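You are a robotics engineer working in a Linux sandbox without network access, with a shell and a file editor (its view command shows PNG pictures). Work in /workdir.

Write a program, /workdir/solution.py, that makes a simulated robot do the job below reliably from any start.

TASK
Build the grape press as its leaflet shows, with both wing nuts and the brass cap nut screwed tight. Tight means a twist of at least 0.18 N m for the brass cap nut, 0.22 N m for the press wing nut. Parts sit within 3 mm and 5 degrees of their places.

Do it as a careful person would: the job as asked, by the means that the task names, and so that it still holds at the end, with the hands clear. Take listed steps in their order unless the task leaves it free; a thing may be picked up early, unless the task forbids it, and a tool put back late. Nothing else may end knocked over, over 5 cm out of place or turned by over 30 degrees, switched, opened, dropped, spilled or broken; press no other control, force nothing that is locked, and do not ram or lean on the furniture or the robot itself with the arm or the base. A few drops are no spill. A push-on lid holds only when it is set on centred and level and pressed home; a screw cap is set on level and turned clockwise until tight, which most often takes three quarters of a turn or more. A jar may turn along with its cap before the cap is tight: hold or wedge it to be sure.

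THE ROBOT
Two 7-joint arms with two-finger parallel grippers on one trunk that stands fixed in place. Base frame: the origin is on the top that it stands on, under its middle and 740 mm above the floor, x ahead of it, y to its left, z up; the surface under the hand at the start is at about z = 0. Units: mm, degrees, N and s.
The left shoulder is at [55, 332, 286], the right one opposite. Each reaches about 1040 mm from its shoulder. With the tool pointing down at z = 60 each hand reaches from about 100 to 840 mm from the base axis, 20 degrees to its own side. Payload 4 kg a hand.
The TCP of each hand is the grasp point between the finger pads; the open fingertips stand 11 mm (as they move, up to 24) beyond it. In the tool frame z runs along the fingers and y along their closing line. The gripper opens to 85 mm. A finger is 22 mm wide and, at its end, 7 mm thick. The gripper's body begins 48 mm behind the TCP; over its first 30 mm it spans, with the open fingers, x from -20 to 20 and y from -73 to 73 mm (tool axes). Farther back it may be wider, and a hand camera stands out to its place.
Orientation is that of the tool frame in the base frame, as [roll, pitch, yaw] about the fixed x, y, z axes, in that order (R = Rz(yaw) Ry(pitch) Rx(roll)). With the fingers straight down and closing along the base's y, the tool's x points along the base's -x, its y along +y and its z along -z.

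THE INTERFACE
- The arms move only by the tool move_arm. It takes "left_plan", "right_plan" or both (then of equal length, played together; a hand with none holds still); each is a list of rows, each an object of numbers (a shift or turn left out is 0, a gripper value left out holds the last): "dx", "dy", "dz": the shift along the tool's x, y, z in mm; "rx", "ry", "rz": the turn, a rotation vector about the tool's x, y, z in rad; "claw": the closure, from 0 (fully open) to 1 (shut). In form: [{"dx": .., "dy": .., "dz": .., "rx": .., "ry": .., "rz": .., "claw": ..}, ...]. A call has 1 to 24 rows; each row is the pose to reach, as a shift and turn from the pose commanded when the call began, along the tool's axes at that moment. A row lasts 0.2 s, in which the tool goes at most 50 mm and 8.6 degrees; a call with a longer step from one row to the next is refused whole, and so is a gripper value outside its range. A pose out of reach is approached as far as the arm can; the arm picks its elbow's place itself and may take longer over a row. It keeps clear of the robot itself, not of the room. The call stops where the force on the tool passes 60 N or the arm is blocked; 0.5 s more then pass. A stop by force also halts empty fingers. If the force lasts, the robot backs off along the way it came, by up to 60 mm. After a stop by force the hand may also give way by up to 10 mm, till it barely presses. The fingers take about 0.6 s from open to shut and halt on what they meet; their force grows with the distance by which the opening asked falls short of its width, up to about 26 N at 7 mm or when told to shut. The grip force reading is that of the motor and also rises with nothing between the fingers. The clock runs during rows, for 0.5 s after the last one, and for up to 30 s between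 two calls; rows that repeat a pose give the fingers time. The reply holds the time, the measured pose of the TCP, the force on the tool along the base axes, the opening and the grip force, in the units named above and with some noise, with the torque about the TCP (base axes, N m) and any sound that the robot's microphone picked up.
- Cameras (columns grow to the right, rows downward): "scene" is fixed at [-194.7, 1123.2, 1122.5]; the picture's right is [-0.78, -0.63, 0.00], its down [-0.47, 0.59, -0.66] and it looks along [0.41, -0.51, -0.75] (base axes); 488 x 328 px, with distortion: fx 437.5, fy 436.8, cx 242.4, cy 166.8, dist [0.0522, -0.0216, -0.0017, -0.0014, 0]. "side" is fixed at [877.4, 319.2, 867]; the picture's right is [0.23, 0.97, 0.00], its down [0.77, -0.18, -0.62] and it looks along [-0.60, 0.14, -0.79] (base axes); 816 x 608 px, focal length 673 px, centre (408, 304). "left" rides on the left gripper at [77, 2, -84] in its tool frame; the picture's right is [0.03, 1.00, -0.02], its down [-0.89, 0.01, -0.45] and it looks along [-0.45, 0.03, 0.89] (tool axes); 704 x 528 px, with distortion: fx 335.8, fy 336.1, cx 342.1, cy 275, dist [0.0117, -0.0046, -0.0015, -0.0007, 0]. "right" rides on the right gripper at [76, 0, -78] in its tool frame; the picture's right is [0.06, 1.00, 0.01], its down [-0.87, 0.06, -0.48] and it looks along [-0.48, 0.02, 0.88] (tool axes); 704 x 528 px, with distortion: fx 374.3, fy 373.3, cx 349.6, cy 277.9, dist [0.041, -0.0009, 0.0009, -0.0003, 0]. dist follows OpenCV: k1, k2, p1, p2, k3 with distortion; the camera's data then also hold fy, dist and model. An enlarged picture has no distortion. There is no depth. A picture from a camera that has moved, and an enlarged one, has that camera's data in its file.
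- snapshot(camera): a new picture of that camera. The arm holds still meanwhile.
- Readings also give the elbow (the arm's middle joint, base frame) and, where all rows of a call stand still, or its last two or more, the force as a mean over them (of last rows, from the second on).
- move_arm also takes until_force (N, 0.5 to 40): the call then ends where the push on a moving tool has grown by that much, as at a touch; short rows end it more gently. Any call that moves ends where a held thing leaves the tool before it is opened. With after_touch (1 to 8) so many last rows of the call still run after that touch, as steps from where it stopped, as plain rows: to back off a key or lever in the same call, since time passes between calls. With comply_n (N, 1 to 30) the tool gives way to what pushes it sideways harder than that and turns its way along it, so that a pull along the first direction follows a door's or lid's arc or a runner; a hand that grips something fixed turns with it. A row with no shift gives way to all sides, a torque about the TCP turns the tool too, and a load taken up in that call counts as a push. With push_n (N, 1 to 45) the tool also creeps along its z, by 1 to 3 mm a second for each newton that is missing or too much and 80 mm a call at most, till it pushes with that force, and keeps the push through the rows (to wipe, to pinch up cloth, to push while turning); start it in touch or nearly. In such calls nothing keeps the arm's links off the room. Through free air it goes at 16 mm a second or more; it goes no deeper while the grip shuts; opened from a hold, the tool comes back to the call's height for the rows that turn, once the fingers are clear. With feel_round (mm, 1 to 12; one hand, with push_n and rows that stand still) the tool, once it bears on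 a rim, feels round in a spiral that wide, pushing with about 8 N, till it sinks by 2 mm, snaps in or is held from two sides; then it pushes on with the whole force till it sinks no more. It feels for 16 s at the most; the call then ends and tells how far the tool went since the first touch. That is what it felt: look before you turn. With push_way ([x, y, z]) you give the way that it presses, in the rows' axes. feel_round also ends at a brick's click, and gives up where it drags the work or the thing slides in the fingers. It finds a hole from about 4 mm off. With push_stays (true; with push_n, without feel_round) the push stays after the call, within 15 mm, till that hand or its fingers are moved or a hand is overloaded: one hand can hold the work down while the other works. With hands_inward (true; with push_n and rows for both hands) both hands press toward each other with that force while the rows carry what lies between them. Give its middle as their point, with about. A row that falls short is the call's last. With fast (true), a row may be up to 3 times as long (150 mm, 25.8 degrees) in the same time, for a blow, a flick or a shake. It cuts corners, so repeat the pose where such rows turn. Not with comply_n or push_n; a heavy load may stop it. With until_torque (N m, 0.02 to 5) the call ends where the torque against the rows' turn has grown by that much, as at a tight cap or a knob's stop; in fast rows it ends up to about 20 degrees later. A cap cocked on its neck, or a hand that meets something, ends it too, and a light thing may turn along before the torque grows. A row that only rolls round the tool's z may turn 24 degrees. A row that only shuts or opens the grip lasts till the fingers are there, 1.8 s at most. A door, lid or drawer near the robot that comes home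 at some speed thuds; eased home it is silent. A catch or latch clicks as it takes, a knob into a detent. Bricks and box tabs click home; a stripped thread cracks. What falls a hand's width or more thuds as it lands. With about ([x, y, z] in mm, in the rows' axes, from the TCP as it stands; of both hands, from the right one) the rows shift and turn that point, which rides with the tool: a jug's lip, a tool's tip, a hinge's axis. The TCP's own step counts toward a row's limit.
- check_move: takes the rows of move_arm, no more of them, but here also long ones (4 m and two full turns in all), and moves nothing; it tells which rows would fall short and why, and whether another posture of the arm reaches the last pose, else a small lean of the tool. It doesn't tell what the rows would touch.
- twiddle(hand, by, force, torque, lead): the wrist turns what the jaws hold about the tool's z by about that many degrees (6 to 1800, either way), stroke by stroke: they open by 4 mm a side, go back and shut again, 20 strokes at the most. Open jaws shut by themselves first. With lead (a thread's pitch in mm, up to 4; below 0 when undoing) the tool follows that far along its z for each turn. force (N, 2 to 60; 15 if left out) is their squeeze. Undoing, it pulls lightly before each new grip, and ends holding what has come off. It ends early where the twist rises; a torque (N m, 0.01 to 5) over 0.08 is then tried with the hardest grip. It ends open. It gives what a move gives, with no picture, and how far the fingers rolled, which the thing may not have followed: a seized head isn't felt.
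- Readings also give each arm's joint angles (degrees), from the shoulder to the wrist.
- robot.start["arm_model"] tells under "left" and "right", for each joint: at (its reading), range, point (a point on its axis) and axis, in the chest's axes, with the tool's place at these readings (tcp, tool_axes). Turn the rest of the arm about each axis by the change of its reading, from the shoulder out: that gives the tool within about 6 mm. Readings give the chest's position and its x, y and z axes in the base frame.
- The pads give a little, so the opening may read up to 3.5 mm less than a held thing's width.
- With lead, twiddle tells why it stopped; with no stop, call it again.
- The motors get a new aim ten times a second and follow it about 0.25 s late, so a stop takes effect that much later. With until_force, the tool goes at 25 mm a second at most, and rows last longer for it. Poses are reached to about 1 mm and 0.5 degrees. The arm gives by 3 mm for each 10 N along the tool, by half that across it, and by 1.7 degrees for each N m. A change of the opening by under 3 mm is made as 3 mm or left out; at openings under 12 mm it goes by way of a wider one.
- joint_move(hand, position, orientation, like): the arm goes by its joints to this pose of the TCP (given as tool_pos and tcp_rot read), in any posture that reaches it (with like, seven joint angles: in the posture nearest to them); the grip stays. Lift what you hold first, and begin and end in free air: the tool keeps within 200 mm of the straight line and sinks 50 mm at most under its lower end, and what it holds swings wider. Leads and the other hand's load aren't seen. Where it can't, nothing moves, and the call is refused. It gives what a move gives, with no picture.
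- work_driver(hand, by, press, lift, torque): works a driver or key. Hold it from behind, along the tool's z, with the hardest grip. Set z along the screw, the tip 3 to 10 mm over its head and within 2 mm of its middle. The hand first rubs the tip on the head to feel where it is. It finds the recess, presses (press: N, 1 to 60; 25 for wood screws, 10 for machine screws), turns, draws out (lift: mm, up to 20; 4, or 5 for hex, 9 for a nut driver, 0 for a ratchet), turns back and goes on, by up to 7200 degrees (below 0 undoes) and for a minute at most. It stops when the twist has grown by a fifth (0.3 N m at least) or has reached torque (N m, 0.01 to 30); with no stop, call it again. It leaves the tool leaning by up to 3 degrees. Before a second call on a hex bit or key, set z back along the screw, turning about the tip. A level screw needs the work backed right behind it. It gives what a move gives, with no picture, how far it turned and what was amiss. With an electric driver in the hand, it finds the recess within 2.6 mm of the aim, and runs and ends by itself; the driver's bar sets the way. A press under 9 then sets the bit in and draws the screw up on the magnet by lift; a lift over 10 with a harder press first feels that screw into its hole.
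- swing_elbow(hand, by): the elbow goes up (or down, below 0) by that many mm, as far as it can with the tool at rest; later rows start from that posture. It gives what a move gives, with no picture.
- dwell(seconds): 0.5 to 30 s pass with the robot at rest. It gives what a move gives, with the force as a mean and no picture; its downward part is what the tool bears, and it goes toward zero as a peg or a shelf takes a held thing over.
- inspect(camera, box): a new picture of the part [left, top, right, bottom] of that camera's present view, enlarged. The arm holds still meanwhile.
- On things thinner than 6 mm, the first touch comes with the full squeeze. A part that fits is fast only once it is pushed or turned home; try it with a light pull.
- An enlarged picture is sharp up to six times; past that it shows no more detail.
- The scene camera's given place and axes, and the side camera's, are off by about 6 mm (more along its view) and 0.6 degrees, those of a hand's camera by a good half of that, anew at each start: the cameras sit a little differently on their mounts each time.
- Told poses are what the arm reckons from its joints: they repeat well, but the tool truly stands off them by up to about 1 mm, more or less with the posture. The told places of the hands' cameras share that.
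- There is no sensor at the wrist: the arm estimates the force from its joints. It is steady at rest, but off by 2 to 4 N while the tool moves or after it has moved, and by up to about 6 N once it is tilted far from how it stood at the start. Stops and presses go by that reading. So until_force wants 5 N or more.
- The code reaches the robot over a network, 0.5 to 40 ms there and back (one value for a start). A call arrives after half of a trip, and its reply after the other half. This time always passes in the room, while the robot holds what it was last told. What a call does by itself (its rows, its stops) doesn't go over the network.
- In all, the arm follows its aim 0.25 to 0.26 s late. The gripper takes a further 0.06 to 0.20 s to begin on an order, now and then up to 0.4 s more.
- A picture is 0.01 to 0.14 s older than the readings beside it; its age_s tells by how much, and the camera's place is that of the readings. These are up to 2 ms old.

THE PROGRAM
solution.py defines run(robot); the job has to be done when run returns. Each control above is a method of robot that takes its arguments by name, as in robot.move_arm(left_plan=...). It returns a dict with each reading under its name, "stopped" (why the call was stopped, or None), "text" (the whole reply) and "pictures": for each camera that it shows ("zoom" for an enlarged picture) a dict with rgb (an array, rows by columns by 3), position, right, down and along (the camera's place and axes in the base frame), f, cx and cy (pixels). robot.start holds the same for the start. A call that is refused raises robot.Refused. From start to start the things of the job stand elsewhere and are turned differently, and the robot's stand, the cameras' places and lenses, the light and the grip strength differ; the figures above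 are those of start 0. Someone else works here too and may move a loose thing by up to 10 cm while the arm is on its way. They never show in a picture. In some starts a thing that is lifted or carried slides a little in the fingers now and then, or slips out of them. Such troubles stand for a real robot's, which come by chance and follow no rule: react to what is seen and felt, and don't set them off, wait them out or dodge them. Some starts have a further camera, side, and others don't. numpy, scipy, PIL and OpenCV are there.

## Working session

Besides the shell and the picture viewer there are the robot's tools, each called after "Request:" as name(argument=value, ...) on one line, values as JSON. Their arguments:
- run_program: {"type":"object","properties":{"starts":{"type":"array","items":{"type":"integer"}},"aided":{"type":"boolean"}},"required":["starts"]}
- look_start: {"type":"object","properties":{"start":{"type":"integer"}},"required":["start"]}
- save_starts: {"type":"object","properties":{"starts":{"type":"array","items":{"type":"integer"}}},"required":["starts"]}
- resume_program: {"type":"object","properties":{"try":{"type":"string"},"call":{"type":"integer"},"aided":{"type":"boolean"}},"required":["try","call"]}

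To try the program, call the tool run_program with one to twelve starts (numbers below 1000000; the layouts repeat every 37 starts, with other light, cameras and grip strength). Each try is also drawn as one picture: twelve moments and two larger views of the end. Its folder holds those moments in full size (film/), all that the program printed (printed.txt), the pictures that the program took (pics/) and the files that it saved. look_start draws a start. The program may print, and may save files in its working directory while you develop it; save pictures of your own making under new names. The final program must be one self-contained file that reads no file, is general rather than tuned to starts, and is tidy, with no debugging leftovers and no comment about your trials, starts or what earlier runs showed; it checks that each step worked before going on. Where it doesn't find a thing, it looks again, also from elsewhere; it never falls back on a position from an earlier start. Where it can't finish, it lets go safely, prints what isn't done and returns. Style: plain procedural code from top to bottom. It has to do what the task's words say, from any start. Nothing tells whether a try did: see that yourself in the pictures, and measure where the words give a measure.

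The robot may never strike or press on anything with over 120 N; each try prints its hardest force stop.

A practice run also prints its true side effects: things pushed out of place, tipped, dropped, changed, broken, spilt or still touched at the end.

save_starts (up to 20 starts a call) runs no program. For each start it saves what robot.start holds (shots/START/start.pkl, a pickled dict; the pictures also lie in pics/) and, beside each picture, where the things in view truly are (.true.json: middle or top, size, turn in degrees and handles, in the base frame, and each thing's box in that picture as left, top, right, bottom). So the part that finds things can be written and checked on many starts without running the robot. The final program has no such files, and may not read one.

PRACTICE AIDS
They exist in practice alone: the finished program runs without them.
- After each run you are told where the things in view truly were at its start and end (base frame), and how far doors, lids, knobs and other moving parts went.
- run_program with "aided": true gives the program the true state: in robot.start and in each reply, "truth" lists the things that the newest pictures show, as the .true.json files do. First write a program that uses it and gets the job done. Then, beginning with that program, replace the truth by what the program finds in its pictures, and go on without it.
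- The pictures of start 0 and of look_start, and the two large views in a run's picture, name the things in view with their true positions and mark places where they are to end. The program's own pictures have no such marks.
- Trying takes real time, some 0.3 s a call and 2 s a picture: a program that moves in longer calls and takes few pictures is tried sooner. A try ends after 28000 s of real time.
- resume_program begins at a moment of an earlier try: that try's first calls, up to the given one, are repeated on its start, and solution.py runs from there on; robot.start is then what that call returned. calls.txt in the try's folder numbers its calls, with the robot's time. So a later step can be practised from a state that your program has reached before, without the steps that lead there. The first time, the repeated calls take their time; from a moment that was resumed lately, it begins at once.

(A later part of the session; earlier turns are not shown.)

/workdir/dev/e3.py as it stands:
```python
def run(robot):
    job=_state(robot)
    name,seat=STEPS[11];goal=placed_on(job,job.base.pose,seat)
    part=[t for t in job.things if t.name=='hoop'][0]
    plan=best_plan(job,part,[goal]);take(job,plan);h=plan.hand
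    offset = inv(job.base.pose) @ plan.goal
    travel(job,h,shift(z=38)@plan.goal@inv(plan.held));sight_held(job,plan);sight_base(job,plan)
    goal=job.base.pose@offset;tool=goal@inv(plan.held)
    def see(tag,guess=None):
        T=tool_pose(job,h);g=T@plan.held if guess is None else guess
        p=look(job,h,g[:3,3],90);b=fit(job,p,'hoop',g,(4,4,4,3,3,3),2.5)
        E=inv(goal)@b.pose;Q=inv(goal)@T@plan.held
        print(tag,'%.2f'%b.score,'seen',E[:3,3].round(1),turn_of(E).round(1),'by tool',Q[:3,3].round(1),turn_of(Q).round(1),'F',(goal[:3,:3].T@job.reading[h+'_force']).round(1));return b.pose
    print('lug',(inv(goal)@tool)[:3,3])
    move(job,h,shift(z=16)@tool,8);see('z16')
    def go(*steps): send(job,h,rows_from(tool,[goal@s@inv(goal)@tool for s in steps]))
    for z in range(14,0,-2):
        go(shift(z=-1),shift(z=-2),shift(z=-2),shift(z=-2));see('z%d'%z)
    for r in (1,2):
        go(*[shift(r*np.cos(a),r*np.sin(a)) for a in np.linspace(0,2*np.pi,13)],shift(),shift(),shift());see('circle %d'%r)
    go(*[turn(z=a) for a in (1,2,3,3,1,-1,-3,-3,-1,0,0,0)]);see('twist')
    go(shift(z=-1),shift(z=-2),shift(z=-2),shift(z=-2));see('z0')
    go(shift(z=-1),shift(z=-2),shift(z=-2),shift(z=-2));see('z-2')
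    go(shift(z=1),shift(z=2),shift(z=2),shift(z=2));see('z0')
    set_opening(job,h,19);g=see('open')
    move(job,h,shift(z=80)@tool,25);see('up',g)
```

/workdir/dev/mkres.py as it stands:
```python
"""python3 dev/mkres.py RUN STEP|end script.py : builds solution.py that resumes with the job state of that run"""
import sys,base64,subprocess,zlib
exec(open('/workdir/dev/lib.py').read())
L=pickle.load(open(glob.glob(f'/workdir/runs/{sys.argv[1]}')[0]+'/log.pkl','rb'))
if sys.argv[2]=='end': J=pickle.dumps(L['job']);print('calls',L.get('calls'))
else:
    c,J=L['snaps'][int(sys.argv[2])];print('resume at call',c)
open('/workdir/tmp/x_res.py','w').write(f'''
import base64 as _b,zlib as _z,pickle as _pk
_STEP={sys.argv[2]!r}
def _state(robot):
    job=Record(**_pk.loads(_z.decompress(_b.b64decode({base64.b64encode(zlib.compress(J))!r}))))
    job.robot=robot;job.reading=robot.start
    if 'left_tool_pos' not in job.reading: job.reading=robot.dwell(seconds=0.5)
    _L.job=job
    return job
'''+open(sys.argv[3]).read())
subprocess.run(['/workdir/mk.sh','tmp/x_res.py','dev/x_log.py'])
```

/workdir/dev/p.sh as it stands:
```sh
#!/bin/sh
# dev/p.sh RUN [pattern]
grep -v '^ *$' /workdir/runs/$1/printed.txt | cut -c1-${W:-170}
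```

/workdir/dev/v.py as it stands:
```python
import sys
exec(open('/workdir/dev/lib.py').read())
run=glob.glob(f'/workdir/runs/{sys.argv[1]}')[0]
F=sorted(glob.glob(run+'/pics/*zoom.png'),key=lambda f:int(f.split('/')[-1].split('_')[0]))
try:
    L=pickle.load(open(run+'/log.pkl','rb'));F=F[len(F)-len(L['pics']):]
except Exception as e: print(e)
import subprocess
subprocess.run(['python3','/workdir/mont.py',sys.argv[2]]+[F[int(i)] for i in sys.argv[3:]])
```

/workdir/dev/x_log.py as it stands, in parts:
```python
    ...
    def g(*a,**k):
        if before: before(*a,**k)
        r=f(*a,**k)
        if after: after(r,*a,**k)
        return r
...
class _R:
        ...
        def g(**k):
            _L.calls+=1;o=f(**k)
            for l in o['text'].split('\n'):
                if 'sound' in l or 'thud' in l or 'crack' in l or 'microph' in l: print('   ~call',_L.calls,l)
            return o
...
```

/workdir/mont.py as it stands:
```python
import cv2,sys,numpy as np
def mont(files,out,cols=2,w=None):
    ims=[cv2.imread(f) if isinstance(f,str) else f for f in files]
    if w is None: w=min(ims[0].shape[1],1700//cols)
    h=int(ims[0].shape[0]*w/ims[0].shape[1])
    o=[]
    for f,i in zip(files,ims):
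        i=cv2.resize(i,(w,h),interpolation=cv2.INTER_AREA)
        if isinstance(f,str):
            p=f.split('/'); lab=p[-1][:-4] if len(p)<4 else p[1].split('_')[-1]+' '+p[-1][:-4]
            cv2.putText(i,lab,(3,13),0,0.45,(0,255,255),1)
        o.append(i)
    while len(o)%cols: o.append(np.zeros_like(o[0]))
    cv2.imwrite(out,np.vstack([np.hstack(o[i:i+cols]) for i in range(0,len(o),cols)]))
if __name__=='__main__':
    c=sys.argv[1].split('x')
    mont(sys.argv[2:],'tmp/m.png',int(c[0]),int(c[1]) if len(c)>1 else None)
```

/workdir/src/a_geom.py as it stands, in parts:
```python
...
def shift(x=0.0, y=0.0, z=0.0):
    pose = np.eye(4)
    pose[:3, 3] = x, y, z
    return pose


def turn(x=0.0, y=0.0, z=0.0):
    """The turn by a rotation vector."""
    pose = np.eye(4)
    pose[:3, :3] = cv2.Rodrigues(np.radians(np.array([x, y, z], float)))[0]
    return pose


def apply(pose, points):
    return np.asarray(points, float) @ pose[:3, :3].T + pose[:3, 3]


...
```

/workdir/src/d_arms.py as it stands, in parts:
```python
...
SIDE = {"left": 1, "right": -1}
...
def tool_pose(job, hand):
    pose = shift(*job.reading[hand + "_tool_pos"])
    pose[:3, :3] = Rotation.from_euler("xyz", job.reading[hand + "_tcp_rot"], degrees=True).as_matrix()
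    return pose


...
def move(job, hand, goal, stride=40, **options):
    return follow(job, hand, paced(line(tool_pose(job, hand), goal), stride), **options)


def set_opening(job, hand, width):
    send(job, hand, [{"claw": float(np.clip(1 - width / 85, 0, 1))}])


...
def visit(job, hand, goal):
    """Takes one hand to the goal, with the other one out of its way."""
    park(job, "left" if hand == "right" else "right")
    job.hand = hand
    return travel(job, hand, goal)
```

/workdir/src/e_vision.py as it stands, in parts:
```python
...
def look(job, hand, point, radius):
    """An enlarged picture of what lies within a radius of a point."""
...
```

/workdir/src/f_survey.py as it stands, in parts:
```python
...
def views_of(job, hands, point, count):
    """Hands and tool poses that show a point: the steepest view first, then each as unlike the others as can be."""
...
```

View /workdir/tmp/m.png

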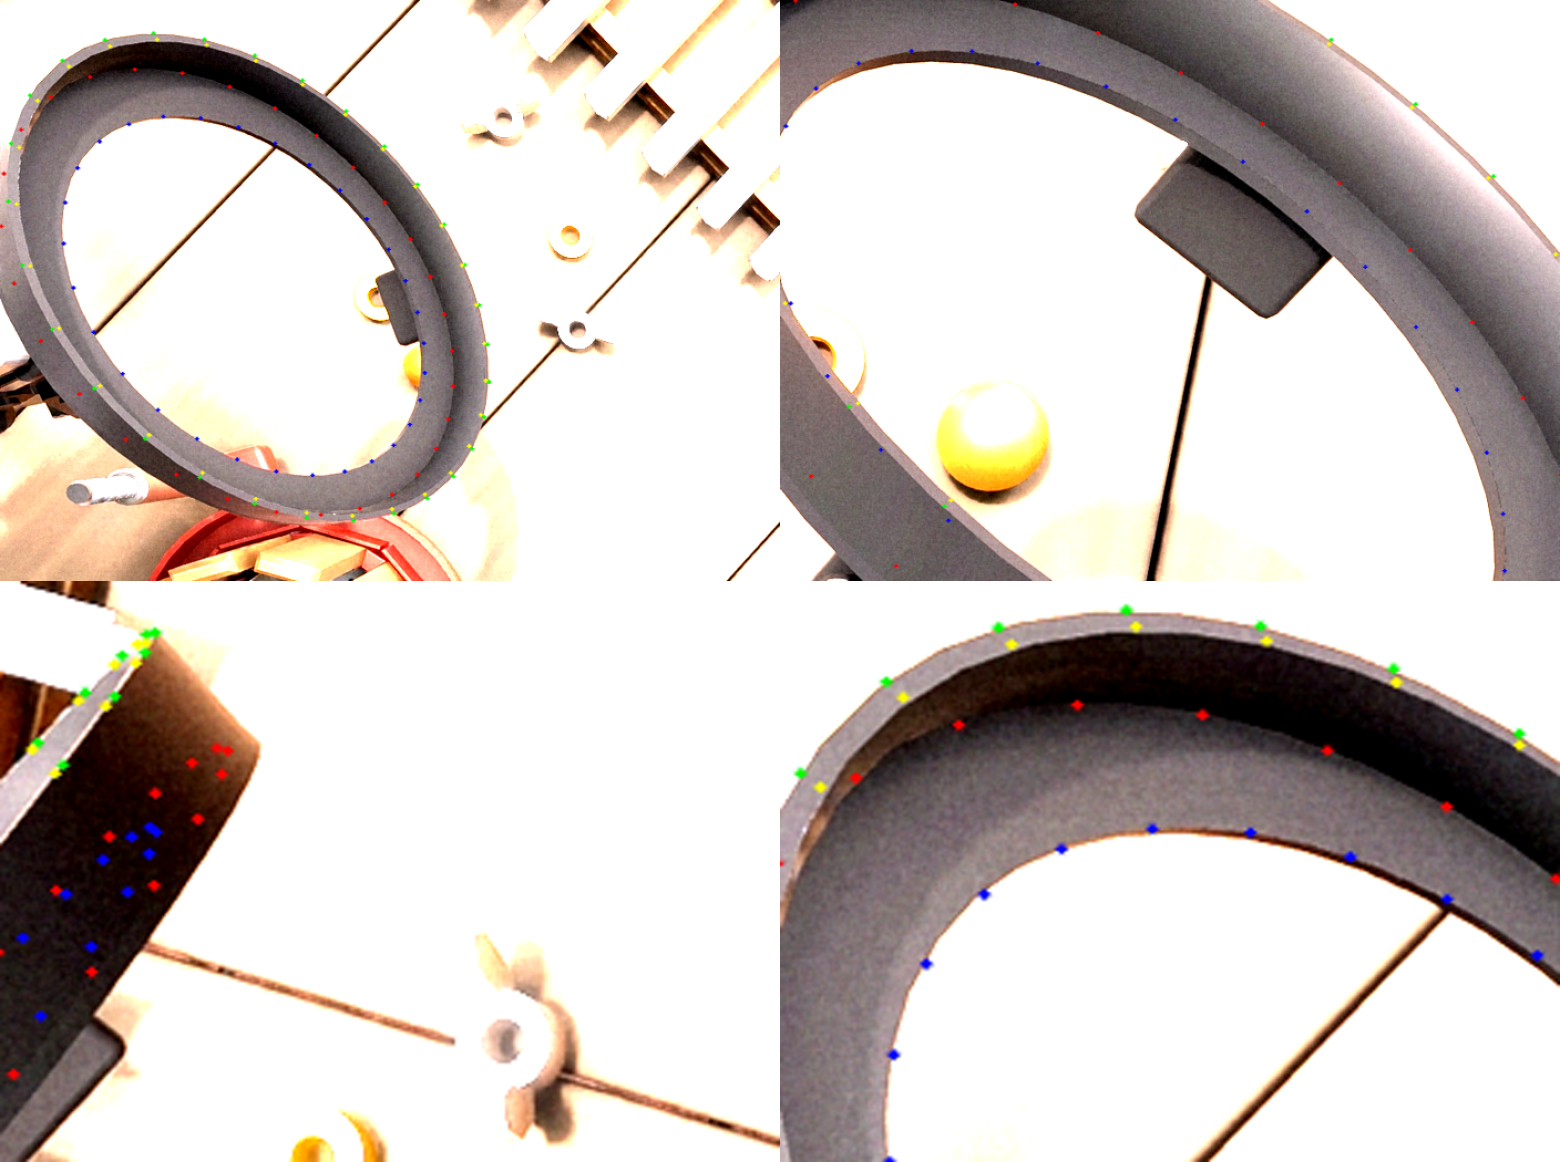

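```bash
cd /workdir && python3 - <<'E'
s=open('dev/e3.py').read()
head=s[:s.index("    for z in range(14")]
open('dev/e3head.py','w').write(head)
open('dev/e3.py','w').write(head+'''
    def staves():
        for o in job.robot.snapshot(camera=h).get('truth',[]):
            if 'stave' in o['name'] or 'hoop' in o['name']:
                c=apply(inv(job.base.pose),o['centre'])/job.size;print('     ',o['name'][:5],'a%.0f r%.1f z%.1f'%(np.degrees(np.arctan2(c[1],c[0])),norm(c[:2]),c[2]),o['tilt'],o['foot_top_z'],end=';')
        print()
    for z in range(12,-13,-4):
        go(shift(z=-2),shift(z=-4),shift(z=-4),shift(z=-4));see('z%d'%z)
    staves()
    d=(inv(goal)@tool_pose(job,h)@plan.held)[2,3]+12
    go(shift(z=d/2),shift(z=d),shift(z=d),shift(z=d));see('eased')
    set_opening(job,h,19);g=see('open')
    move(job,h,shift(z=80)@tool,25);see('up',g);staves()
''')
E
python3 dev/mkres.py 016_start5 11 dev/e3.py
```

```text
1278 solution.py
resume at call 265
```

Request:
resume_program(try="016_start5", call=265, aided=true)

```text
start 5: the program ran to its end; ended at 497 s after 38 calls; force stops 0; side effects: none; picture: runs/019_start5/film.png
truly, at the start (base frame, mm): grape press base middle [447.0, -102.0, 94.0], turned -125.0 degrees; strainer disc middle [656.0, -200.0, 9.0], turned -160.0 degrees; oak stave middle [332.0, 158.0, 57.0], turned -78.0 degrees; oak stave middle [291.0, 150.0, 57.0], turned 105.0 degrees; oak stave middle [250.0, 142.0, 57.0], turned -77.0 degrees; oak stave middle [210.0, 133.0, 57.0], turned -78.0 degrees; oak stave middle [169.0, 125.0, 57.0], turned -78.0 degrees; oak stave middle [318.0, 222.0, 57.0], turned -78.0 degrees; oak stave middle [278.0, 214.0, 57.0], turned -78.0 degrees; oak stave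 middle [237.0, 205.0, 57.0], turned -78.0 degrees; oak stave middle [196.0, 197.0, 57.0], turned -78.0 degrees; oak stave middle [156.0, 189.0, 57.0], turned -78.0 degrees; basket hoop middle [663.0, 102.0, 14.0], turned 3.0 degrees; press crossbar middle [196.0, -136.0, 47.0], turned -72.0 degrees; spindle handle middle [446.0, 142.0, 4.0], turned -150.0 degrees; thick washer middle [635.0, -16.0, 1.0], turned -108.0 degrees
truly, at the end (base frame, mm): grape press base middle [447.0, -102.0, 94.0], turned -125.0 degrees; strainer disc middle [458.0, -107.0, 39.0], turned -165.0 degrees; oak stave middle [422.0, -155.0, 76.0], turned -35.0 degrees; oak stave middle [509.0, -125.0, 76.0], turned -107.0 degrees; oak stave middle [489.0, -154.0, 76.0], turned -143.0 degrees; oak stave middle [456.0, -165.0, 76.0], turned -179.0 degrees; oak stave middle [507.0, -90.0, 76.0], turned -71.0 degrees; oak stave middle [421.0, -62.0, 76.0], turned -143.0 degrees; oak stave middle [400.0, -91.0, 76.0], turned -107.0 degrees; oak stave middle [454.0, -53.0, 76.0], turned -179.0 degrees; oak stave middle [401.0, -126.0, 76.0], turned 109.0 degrees; oak stave middle [486.0, -62.0, 77.0], turned -35.0 degrees; basket hoop middle [453.0, -110.0, 131.0], turned 55.0 degrees; press crossbar middle [196.0, -136.0, 47.0], turned -72.0 degrees; spindle handle middle [446.0, 142.0, 4.0], turned -150.0 degrees; thick washer middle [635.0, -16.0, 1.0], turned -108.0 degrees
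```

```bash
cd /workdir && W=900 dev/p.sh 019_start5
```

```text
[t453 w0 p0] TAKE hoop (662.3 103.0 -4.3 y3.0 l0.0) left cost 0.3 w 5 tool (665.4 43.5 38.3 y3.0 l0.0) -> (504.2 -142.1 154.5 y54.8 l0.1)
   sight p0 True 0.59 [-0.  -1.   0.6] [0.1 0.  0.7]
   took True w -0.1 42.6 [-2.0, 1.9, -4.2]
   held p1 0.54 [-1.  -0.2 -1. ] [-0.4 -0.   1. ] w -0.1
   base p2 0.46 sh 0.46 [-0.2  0.3  0. ] [-0.   0.   0.1]
lug [  0.14 -59.73  42.56]
z16 0.53 seen [ 0.1  0.2 15.2] [-0.1 -0.1 -1.9] by tool [-0.3  0.1 15.4] [-0.  -0.1  0.2] F [ 1.5 -0.4 -3.1]
z12 0.50 seen [ 0.2 -0.7 11.7] [-0.2 -0.1  0.4] by tool [-0.  -0.7 11.4] [-0.1 -0.1  0.2] F [-0.5  0.2 -2.6]
z8 0.51 seen [ 0.3 -0.7  9.3] [ 0.2  0.  -2. ] by tool [ 0.1 -0.7  9. ] [0.2 0.1 0.2] F [ 0.5 -0.4  0. ]
z4 0.51 seen [-0.4 -0.7  8.5] [ 0.5  0.1 -1.9] by tool [-0.7 -0.6  8. ] [0.2 0.1 0.2] F [-1.8 -2.3  4.4]
z0 0.48 seen [ 0.8 -0.2  5.7] [1.4 0.7 0.4] by tool [ 0.5 -0.4  4.5] [0.5 0.7 0.3] F [ 1.7 -1.1  3.8]
z-4 0.55 seen [-1.4  0.2  3. ] [ 1.9 -0.   0.4] by tool [-1.6 -0.6  1.6] [ 0.6 -0.1  0.2] F [-1.7 -0.2  6. ]
z-8 0.53 seen [-1.3 -0.1  1.9] [ 2.2 -0.3  0.4] by tool [-1.8 -0.8 -0.2] [ 0.4 -0.1  0.2] F [-1.4 -3.7  8.2]
z-12 0.52 seen [-1.4 -0.   1.8] [ 2.2 -0.5  0.5] by tool [-1.7 -1.1 -0.4] [ 0.3 -0.1  0.3] F [-0.7 -1.7 13.8]
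      oak s a-180 r58.7 z80.5 0 [27.0, 126.0];      oak s a-72 r58.4 z80.5 0 [27.0, 126.0];      oak s a-108 r58.9 z80.5 0 [27.0, 126.0];      oak s a-144 r58.2 z80.5 0 [27.0, 126.0];      oak s a-36 r58.9 z80.5 0 [27.0, 126.0];      oak s a72 r57.9 z80.4 0 [27.0, 126.0];      oak s a108 r58.5 z80.4 0 [27.0, 126.0];      oak s a36 r57.6 z80.4 0 [27.0, 126.0];      oak s a144 r58.0 z80.5 0 [27.0, 126.0];      oak s a0 r56.6 z80.5 2 [27.0, 126.0];      baske a-149 r2.3 z136.3 2 [112.0, 151.0];
eased 0.51 seen [-1.   1.   2.2] [ 1.1 -0.2 -1.9] by tool [-1.4  0.9  1. ] [0.4 0.4 0.3] F [-2.1 -1.   1. ]
open 0.54 seen [-2.9  1.3  1. ] [ 0.5 -1.4  0.9] by tool [-1.3  0.9  1.4] [0.4 0.4 0.3] F [ 0.2  0.5 -0.4]
up 0.57 seen [-2.9  1.1  1.1] [ 0.6 -1.3  0.7] by tool [ 0.2  0.5 78.7] [-0.2 -0.  -0.2] F [-0.9 -0.5  0. ]
      oak s a-180 r58.7 z80.5 0 [27.0, 126.0];      oak s a-73 r57.5 z80.5 1 [27.0, 126.0];      oak s a-109 r58.3 z80.5 0 [27.0, 126.0];      oak s a-144 r58.2 z80.5 0 [27.0, 126.0];      oak s a-36 r55.7 z80.5 3 [27.0, 126.0];      oak s a72 r57.9 z80.4 0 [27.0, 126.0];      oak s a108 r58.5 z80.4 0 [27.0, 126.0];      oak s a36 r55.5 z80.4 4 [27.0, 126.0];      oak s a144 r58.0 z80.5 0 [27.0, 126.0];      oak s a1 r56.0 z81.5 4 [27.0, 127.0];      baske a172 r3.2 z136.3 1 [112.0, 149.0];
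[t497 w53 p14] END
```

```bash
cd /workdir && cat dev/e3head.py - > dev/e3.py <<'E'
    for z in range(12,-1,-4):
        go(shift(z=-2),shift(z=-4),shift(z=-4),shift(z=-4));see('z%d'%z)
    d=(inv(goal)@tool_pose(job,h)@plan.held)[2,3]
    go(shift(z=d/2),shift(z=d),shift(z=d),shift(z=d));see('eased')
    set_opening(job,h,19);g=see('open')
    move(job,h,shift(z=80)@tool,25);g=see('up',g)
    part.pose=g
    up=g[:3,2]*(-1,-1,0);P=apply(g,(0,0,10))+up/norm(up)*57
    for hand,t in views_of(job,SIDE,g[:3,3],6):
        visit(job,hand,t);look(job,hand,g[:3,3]-(0,0,30),90);look(job,hand,P,30)
E
python3 dev/mkres.py 016_start5 11 dev/e3.py
```

```text
1275 solution.py
resume at call 265
```

Request:
resume_program(try="016_start5", call=265)

```text
start 5: the program ran to its end; ended at 535 s after 52 calls; force stops 0; side effects: none; picture: runs/020_start5/film.png
truly, at the start (base frame, mm): grape press base middle [447.0, -102.0, 94.0], turned -125.0 degrees; strainer disc middle [656.0, -200.0, 9.0], turned -160.0 degrees; oak stave middle [332.0, 158.0, 57.0], turned -78.0 degrees; oak stave middle [291.0, 150.0, 57.0], turned 105.0 degrees; oak stave middle [250.0, 142.0, 57.0], turned -77.0 degrees; oak stave middle [210.0, 133.0, 57.0], turned -78.0 degrees; oak stave middle [169.0, 125.0, 57.0], turned -78.0 degrees; oak stave middle [318.0, 222.0, 57.0], turned -78.0 degrees; oak stave middle [278.0, 214.0, 57.0], turned -78.0 degrees; oak stave middle [237.0, 205.0, 57.0], turned -78.0 degrees; oak stave middle [196.0, 197.0, 57.0], turned -78.0 degrees; oak stave middle [156.0, 189.0, 57.0], turned -78.0 degrees; basket hoop middle [663.0, 102.0, 14.0], turned 3.0 degrees; press crossbar middle [196.0, -136.0, 47.0], turned -72.0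 degrees; spindle handle middle [446.0, 142.0, 4.0], turned -150.0 degrees; thick washer middle [635.0, -16.0, 1.0], turned -108.0 degrees
truly, at the end (base frame, mm): grape press base middle [447.0, -102.0, 94.0], turned -125.0 degrees; strainer disc middle [458.0, -107.0, 39.0], turned -165.0 degrees; oak stave middle [422.0, -155.0, 76.0], turned -35.0 degrees; oak stave middle [510.0, -125.0, 76.0], turned -107.0 degrees; oak stave middle [489.0, -153.0, 76.0], turned -143.0 degrees; oak stave middle [456.0, -164.0, 76.0], turned -179.0 degrees; oak stave middle [507.0, -90.0, 76.0], turned -71.0 degrees; oak stave middle [422.0, -62.0, 77.0], turned -144.0 degrees; oak stave middle [401.0, -92.0, 76.0], turned -107.0 degrees; oak stave middle [455.0, -53.0, 76.0], turned -179.0 degrees; oak stave middle [403.0, -126.0, 76.0], turned 109.0 degrees; oak stave middle [488.0, -61.0, 76.0], turned -35.0 degrees; basket hoop middle [456.0, -109.0, 130.0], turned 55.0 degrees; press crossbar middle [196.0, -136.0, 47.0], turned -72.0 degrees; spindle handle middle [446.0, 142.0, 4.0], turned -150.0 degrees; thick washer middle [635.0, -16.0, 1.0], turned -108.0 degrees
```

```bash
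cd /workdir && W=900 dev/p.sh 020_start5 | tail -9; python3 dev/v.py 020_start5 4x420 11 12 13 14 15 16 17 18 19 20 21 22
```

```text
z16 0.52 seen [ 0.5  0.1 15.3] [-0.2 -0.1  0.6] by tool [ 0.3  0.1 15.3] [-0.1 -0.2  0.3] F [-0.1  1.3 -1.7]
z12 0.52 seen [-0.2  0.  12.1] [-0.3 -0.1 -1.7] by tool [-0.7 -0.1 12. ] [-0.1 -0.2  0.3] F [-1.3  0.7 -2.1]
z8 0.47 seen [-0.5  0.   8.7] [-0.  -0.2  0.5] by tool [-0.6 -0.3  8.7] [ 0.  -0.2  0.3] F [-0.3 -1.7  0. ]
z4 0.51 seen [-0.3  0.4  7.4] [ 0.7 -0.1 -1.9] by tool [-0.6 -0.2  6.6] [ 0.2 -0.2  0.1] F [-2.1 -0.9  2.5]
z0 0.51 seen [0.9 0.3 5.1] [ 1.1  0.6 -1.9] by tool [ 0.7 -0.1  3.9] [0.3 0.5 0.2] F [2.3 0.4 3.4]
eased 0.52 seen [0.5 0.6 5.5] [ 0.9  0.3 -1.9] by tool [0.3 0.  4.8] [0.2 0.1 0.1] F [ 1.2  0.  -1. ]
open 0.53 seen [-0.4 -0.7 -0.1] [ 0.6 -0.   1.6] by tool [ 0.3 -0.   4.8] [0.2 0.1 0.1] F [ 0.7  0.2 -0.8]
up 0.55 seen [-0.8 -0.5 -0.3] [0.7 0.  1.5] by tool [-0.4  0.8 79.1] [-0.2 -0.2  0.2] F [ 0.6 -0.  -2.5]
[t535 w73 p23] END
```

View /workdir/tmp/m.png

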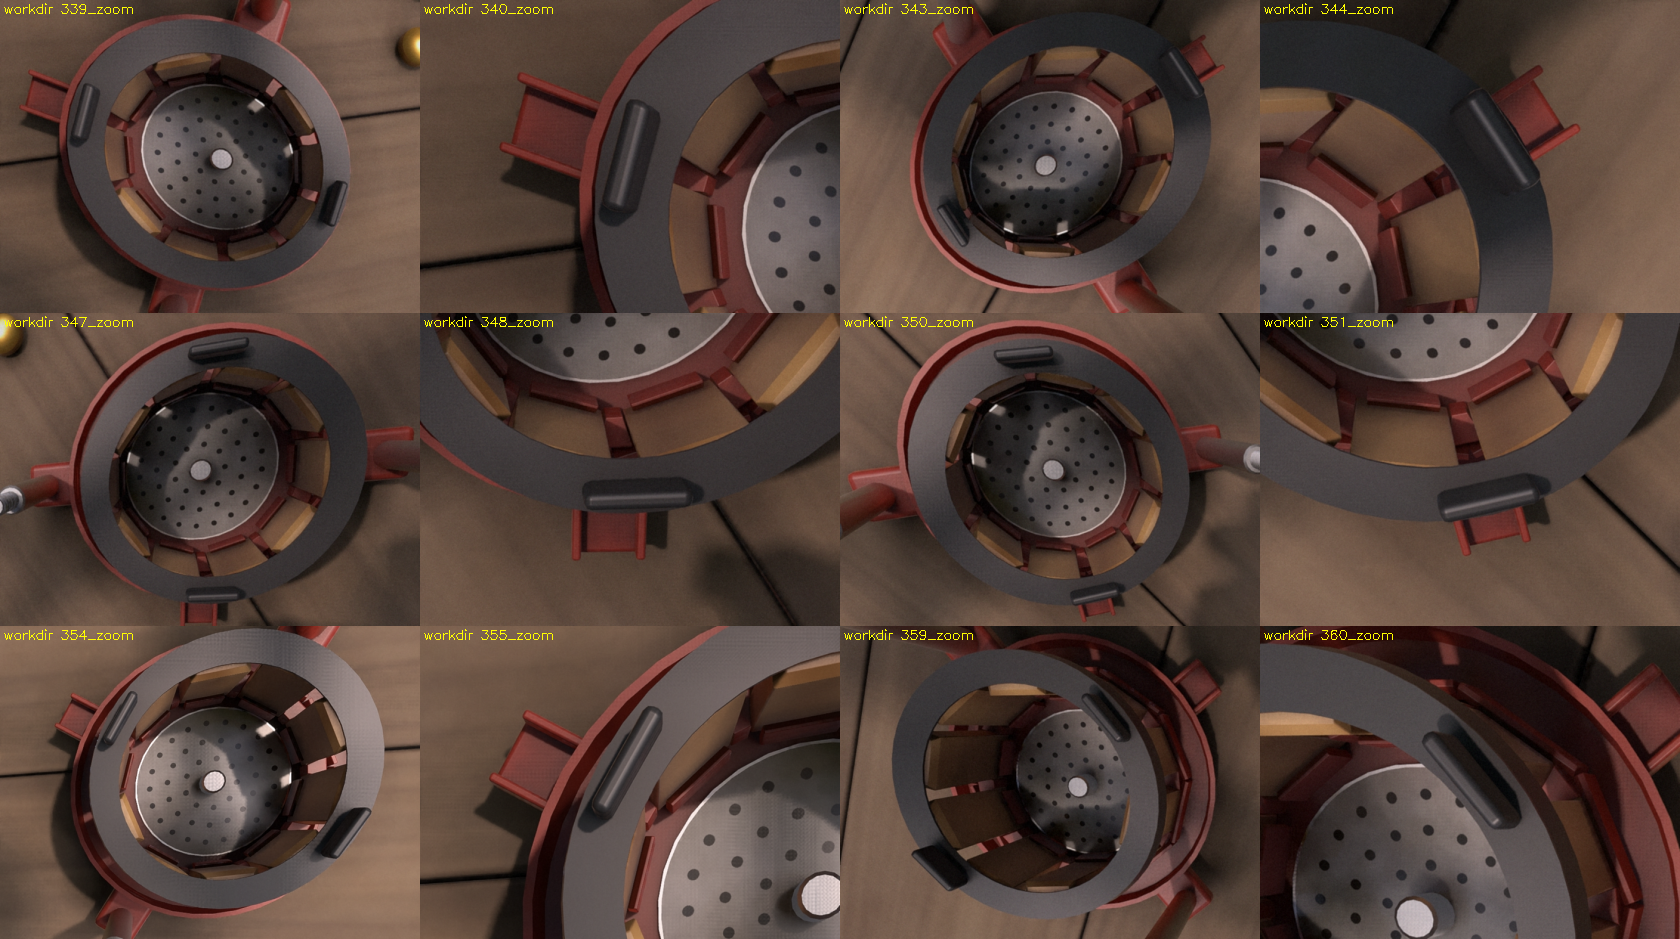

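```bash
cd /workdir && cat >> dev/e3head.py <<'E'
    def staves():
        o_=['  -   ']*10
        for o in job.robot.snapshot(camera=h).get('truth',[]):
            c=apply(inv(job.base.pose),o['centre'])/job.size
            if 'stave' in o['name']: o_[round(np.degrees(np.arctan2(c[1],c[0]))/36)%10]='%d/%+.1f'%(o['tilt'],norm(c[:2])-58.1)
        print('      ',*o_)
E
cat dev/e3head.py - > dev/e3.py <<'E'
    staves()
    for z in range(14,-3,-2):
        A=np.linspace(0,1,21)[1:]
        go(*[shift(1.2*np.cos(4*np.pi*a),1.2*np.sin(4*np.pi*a),-2*a)@turn(z=3*np.sin(6*np.pi*a)) for a in A],shift(z=-2),shift(z=-2));see('z%d'%z);staves()
    d=(inv(goal)@tool_pose(job,h)@plan.held)[2,3]+2
    go(shift(z=d/2),shift(z=d),shift(z=d),shift(z=d));see('eased');staves()
    set_opening(job,h,19);g=see('open')
    move(job,h,shift(z=80)@tool,25);g=see('up',g);staves()
E
python3 dev/mkres.py 016_start5 11 dev/e3.py
```

```text
1279 solution.py
resume at call 265
```

Request:
resume_program(try="016_start5", call=265, aided=true)

```text
start 5: the program ran to its end; ended at 531 s after 52 calls; force stops 0; side effects: none; picture: runs/021_start5/film.png
truly, at the start (base frame, mm): grape press base middle [447.0, -102.0, 94.0], turned -125.0 degrees; strainer disc middle [656.0, -200.0, 9.0], turned -160.0 degrees; oak stave middle [332.0, 158.0, 57.0], turned -78.0 degrees; oak stave middle [291.0, 150.0, 57.0], turned 105.0 degrees; oak stave middle [250.0, 142.0, 57.0], turned -77.0 degrees; oak stave middle [210.0, 133.0, 57.0], turned -78.0 degrees; oak stave middle [169.0, 125.0, 57.0], turned -78.0 degrees; oak stave middle [318.0, 222.0, 57.0], turned -78.0 degrees; oak stave middle [278.0, 214.0, 57.0], turned -78.0 degrees; oak stave middle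 [237.0, 205.0, 57.0], turned -78.0 degrees; oak stave middle [196.0, 197.0, 57.0], turned -78.0 degrees; oak stave middle [156.0, 189.0, 57.0], turned -78.0 degrees; basket hoop middle [663.0, 102.0, 14.0], turned 3.0 degrees; press crossbar middle [196.0, -136.0, 47.0], turned -72.0 degrees; spindle handle middle [446.0, 142.0, 4.0], turned -150.0 degrees; thick washer middle [635.0, -16.0, 1.0], turned -108.0 degrees
truly, at the end (base frame, mm): grape press base middle [447.0, -102.0, 94.0], turned -125.0 degrees; strainer disc middle [458.0, -107.0, 39.0], turned -165.0 degrees; oak stave middle [422.0, -155.0, 76.0], turned -34.0 degrees; oak stave middle [510.0, -125.0, 76.0], turned -107.0 degrees; oak stave middle [490.0, -154.0, 76.0], turned -144.0 degrees; oak stave middle [456.0, -166.0, 76.0], turned -180.0 degrees; oak stave middle [509.0, -89.0, 76.0], turned -71.0 degrees; oak stave middle [421.0, -62.0, 76.0], turned -144.0 degrees; oak stave middle [400.0, -91.0, 76.0], turned -106.0 degrees; oak stave middle [455.0, -51.0, 76.0], turned -179.0 degrees; oak stave middle [401.0, -127.0, 76.0], turned 109.0 degrees; oak stave middle [487.0, -62.0, 77.0], turned -35.0 degrees; basket hoop middle [455.0, -110.0, 130.0], turned 57.0 degrees; press crossbar middle [196.0, -136.0, 47.0], turned -72.0 degrees; spindle handle middle [446.0, 142.0, 4.0], turned -150.0 degrees; thick washer middle [635.0, -16.0, 1.0], turned -108.0 degrees
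```

```bash
cd /workdir && W=900 dev/p.sh 021_start5 | tail -27
```

```text
lug [  2.33 -59.68  43.51]
z16 0.52 seen [ 0.2 -1.  15.5] [-0.1 -0.1  2.5] by tool [-0.1 -1.2 15.3] [-0.1 -0.   0.3] F [ 1.4 -0.2 -2.7]
       0/-0.3 0/+0.4 0/-0.1 0/+0.6 0/+0.2 0/+0.8 0/+0.2 0/+0.1 0/+0.1 0/+0.5
z14 0.51 seen [-0.4 -0.5 13.6] [-0.  -0.1  0.3] by tool [-0.6 -0.8 13.3] [ 0.  -0.1  0.3] F [ 0.4  0.8 -2.4]
       0/-0.3 0/+0.4 0/-0.1 0/+0.6 0/+0.2 0/+0.8 0/+0.2 0/+0.1 0/+0.1 0/+0.5
z12 0.53 seen [ 0.3 -0.6 11.3] [ 0.   0.2 -0. ] by tool [-0.  -0.5 11.2] [ 0.1  0.2 -0. ] F [ 0.   1.7 -1.8]
       0/-0.3 0/+0.4 0/-0.1 0/+0.6 0/+0.2 0/+0.8 0/+0.2 0/+0.1 0/+0.1 0/+0.5
z10 0.50 seen [ 1.  -1.2  9.7] [-0.3 -0.5  2.3] by tool [ 0.6 -1.   9.6] [ 0.  -0.5  0.2] F [ 1.1  0.  -3.2]
       0/-0.3 0/+0.4 0/-0.3 0/+0.6 0/+0.2 0/+0.8 0/+0.2 0/+0.1 0/+0.1 0/+0.5
z8 0.51 seen [0.3 0.3 8.8] [0.7 0.1 0. ] by tool [-0.   0.   8.1] [0.4 0.1 0.2] F [-1.2  1.6 -2.6]
       0/-0.3 0/+0.4 0/-0.1 0/+0.6 0/+0.5 1/+0.2 0/+0.2 0/+0.1 0/+0.1 0/+0.5
z6 0.49 seen [0.2 0.3 6.6] [0.6 0.1 2.1] by tool [-0.3  0.1  6. ] [0.2 0.2 0.1] F [-0.7 -0.   0.2]
       0/-0.3 0/+0.4 0/-0.1 0/+0.6 0/+0.5 1/+0.8 0/+0.2 0/+0.7 0/+0.1 0/+0.5
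z4 0.52 seen [-0.3  0.4  5.8] [0.8 0.2 0.2] by tool [-0.4  0.1  5.2] [0.3 0.1 0.3] F [0.6 2.3 1.3]
       0/-0.3 0/+0.4 0/-0.1 0/+0.6 0/+0.5 0/+0.8 0/+0.2 0/+0.7 0/+0.1 0/+0.5
z2 0.52 seen [ 0.3 -0.   5.8] [0.9 0.5 0.3] by tool [-0.1 -0.2  4.8] [0.3 0.2 0.3] F [0.5 1.  5. ]
       0/-0.3 0/+0.4 0/-0.1 0/+0.6 0/+0.5 0/+0.8 1/+0.2 0/+0.7 0/+0.1 0/+0.5
z0 0.49 seen [-0.3 -0.9  2.9] [ 0.9 -0.   0.1] by tool [-0.  -1.5  1.5] [ 0.1 -0.3  0.2] F [-2.2 -1.   4.7]
       1/-0.3 0/+0.4 0/-0.9 0/-0.4 0/+0.5 0/+0.8 0/+1.2 0/+0.7 0/+0.1 0/+0.5
z-2 0.51 seen [-0.1 -0.4  1.1] [1.2 0.2 2.4] by tool [-0.3 -0.7  0.1] [ 0.4 -0.   0.2] F [-0.4 -0.1  3.3]
       0/-0.3 0/+0.4 0/-0.1 0/+0.6 0/+0.5 0/+0.8 0/+1.2 0/+0.7 0/+0.1 0/+0.5
eased 0.50 seen [-0.  -0.2  1.2] [1.  0.3 0.2] by tool [-0.3 -0.4  0.4] [0.5 0.1 0.2] F [0.4 0.9 0.4]
       0/-0.3 0/+0.4 0/-0.1 0/+0.6 0/+0.5 0/+0.8 0/+1.2 0/+0.7 0/+0.1 0/+0.5
open 0.50 seen [-2.   0.1  0.4] [ 0.4 -0.7  3.1] by tool [-0.  -0.4 -0.8] [0.1 0.1 0.3] F [ 0.6  1.2 -0.6]
up 0.57 seen [-2.1 -0.1  0.3] [ 0.5 -0.7  2.9] by tool [-0.5  1.  80.4] [0.1 0.1 0.2] F [ 0.8  0.3 -0.3]
       1/-1.7 0/-0.6 0/-0.1 0/+0.6 0/+0.5 0/+0.8 0/+1.2 0/+0.7 0/+0.1 0/-0.4
[t531 w122 p16] END
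```

```bash
cd /workdir && ls && wc -l src/* && cat mk.sh
```

```text
dev
mk.sh
mont.py
pics
runs
shots
solution.py
src
start0
tmp
   64 src/a_geom.py
  107 src/b_shapes.py
  106 src/c_parts.py
  155 src/d_arms.py
  172 src/e_vision.py
  234 src/f_survey.py
  102 src/g_plan.py
  240 src/h_run.py
 1180 total
#!/bin/sh
cd /workdir; cat src/*.py "$@" > solution.py; python3 -c "import solution" && wc -l solution.py
```

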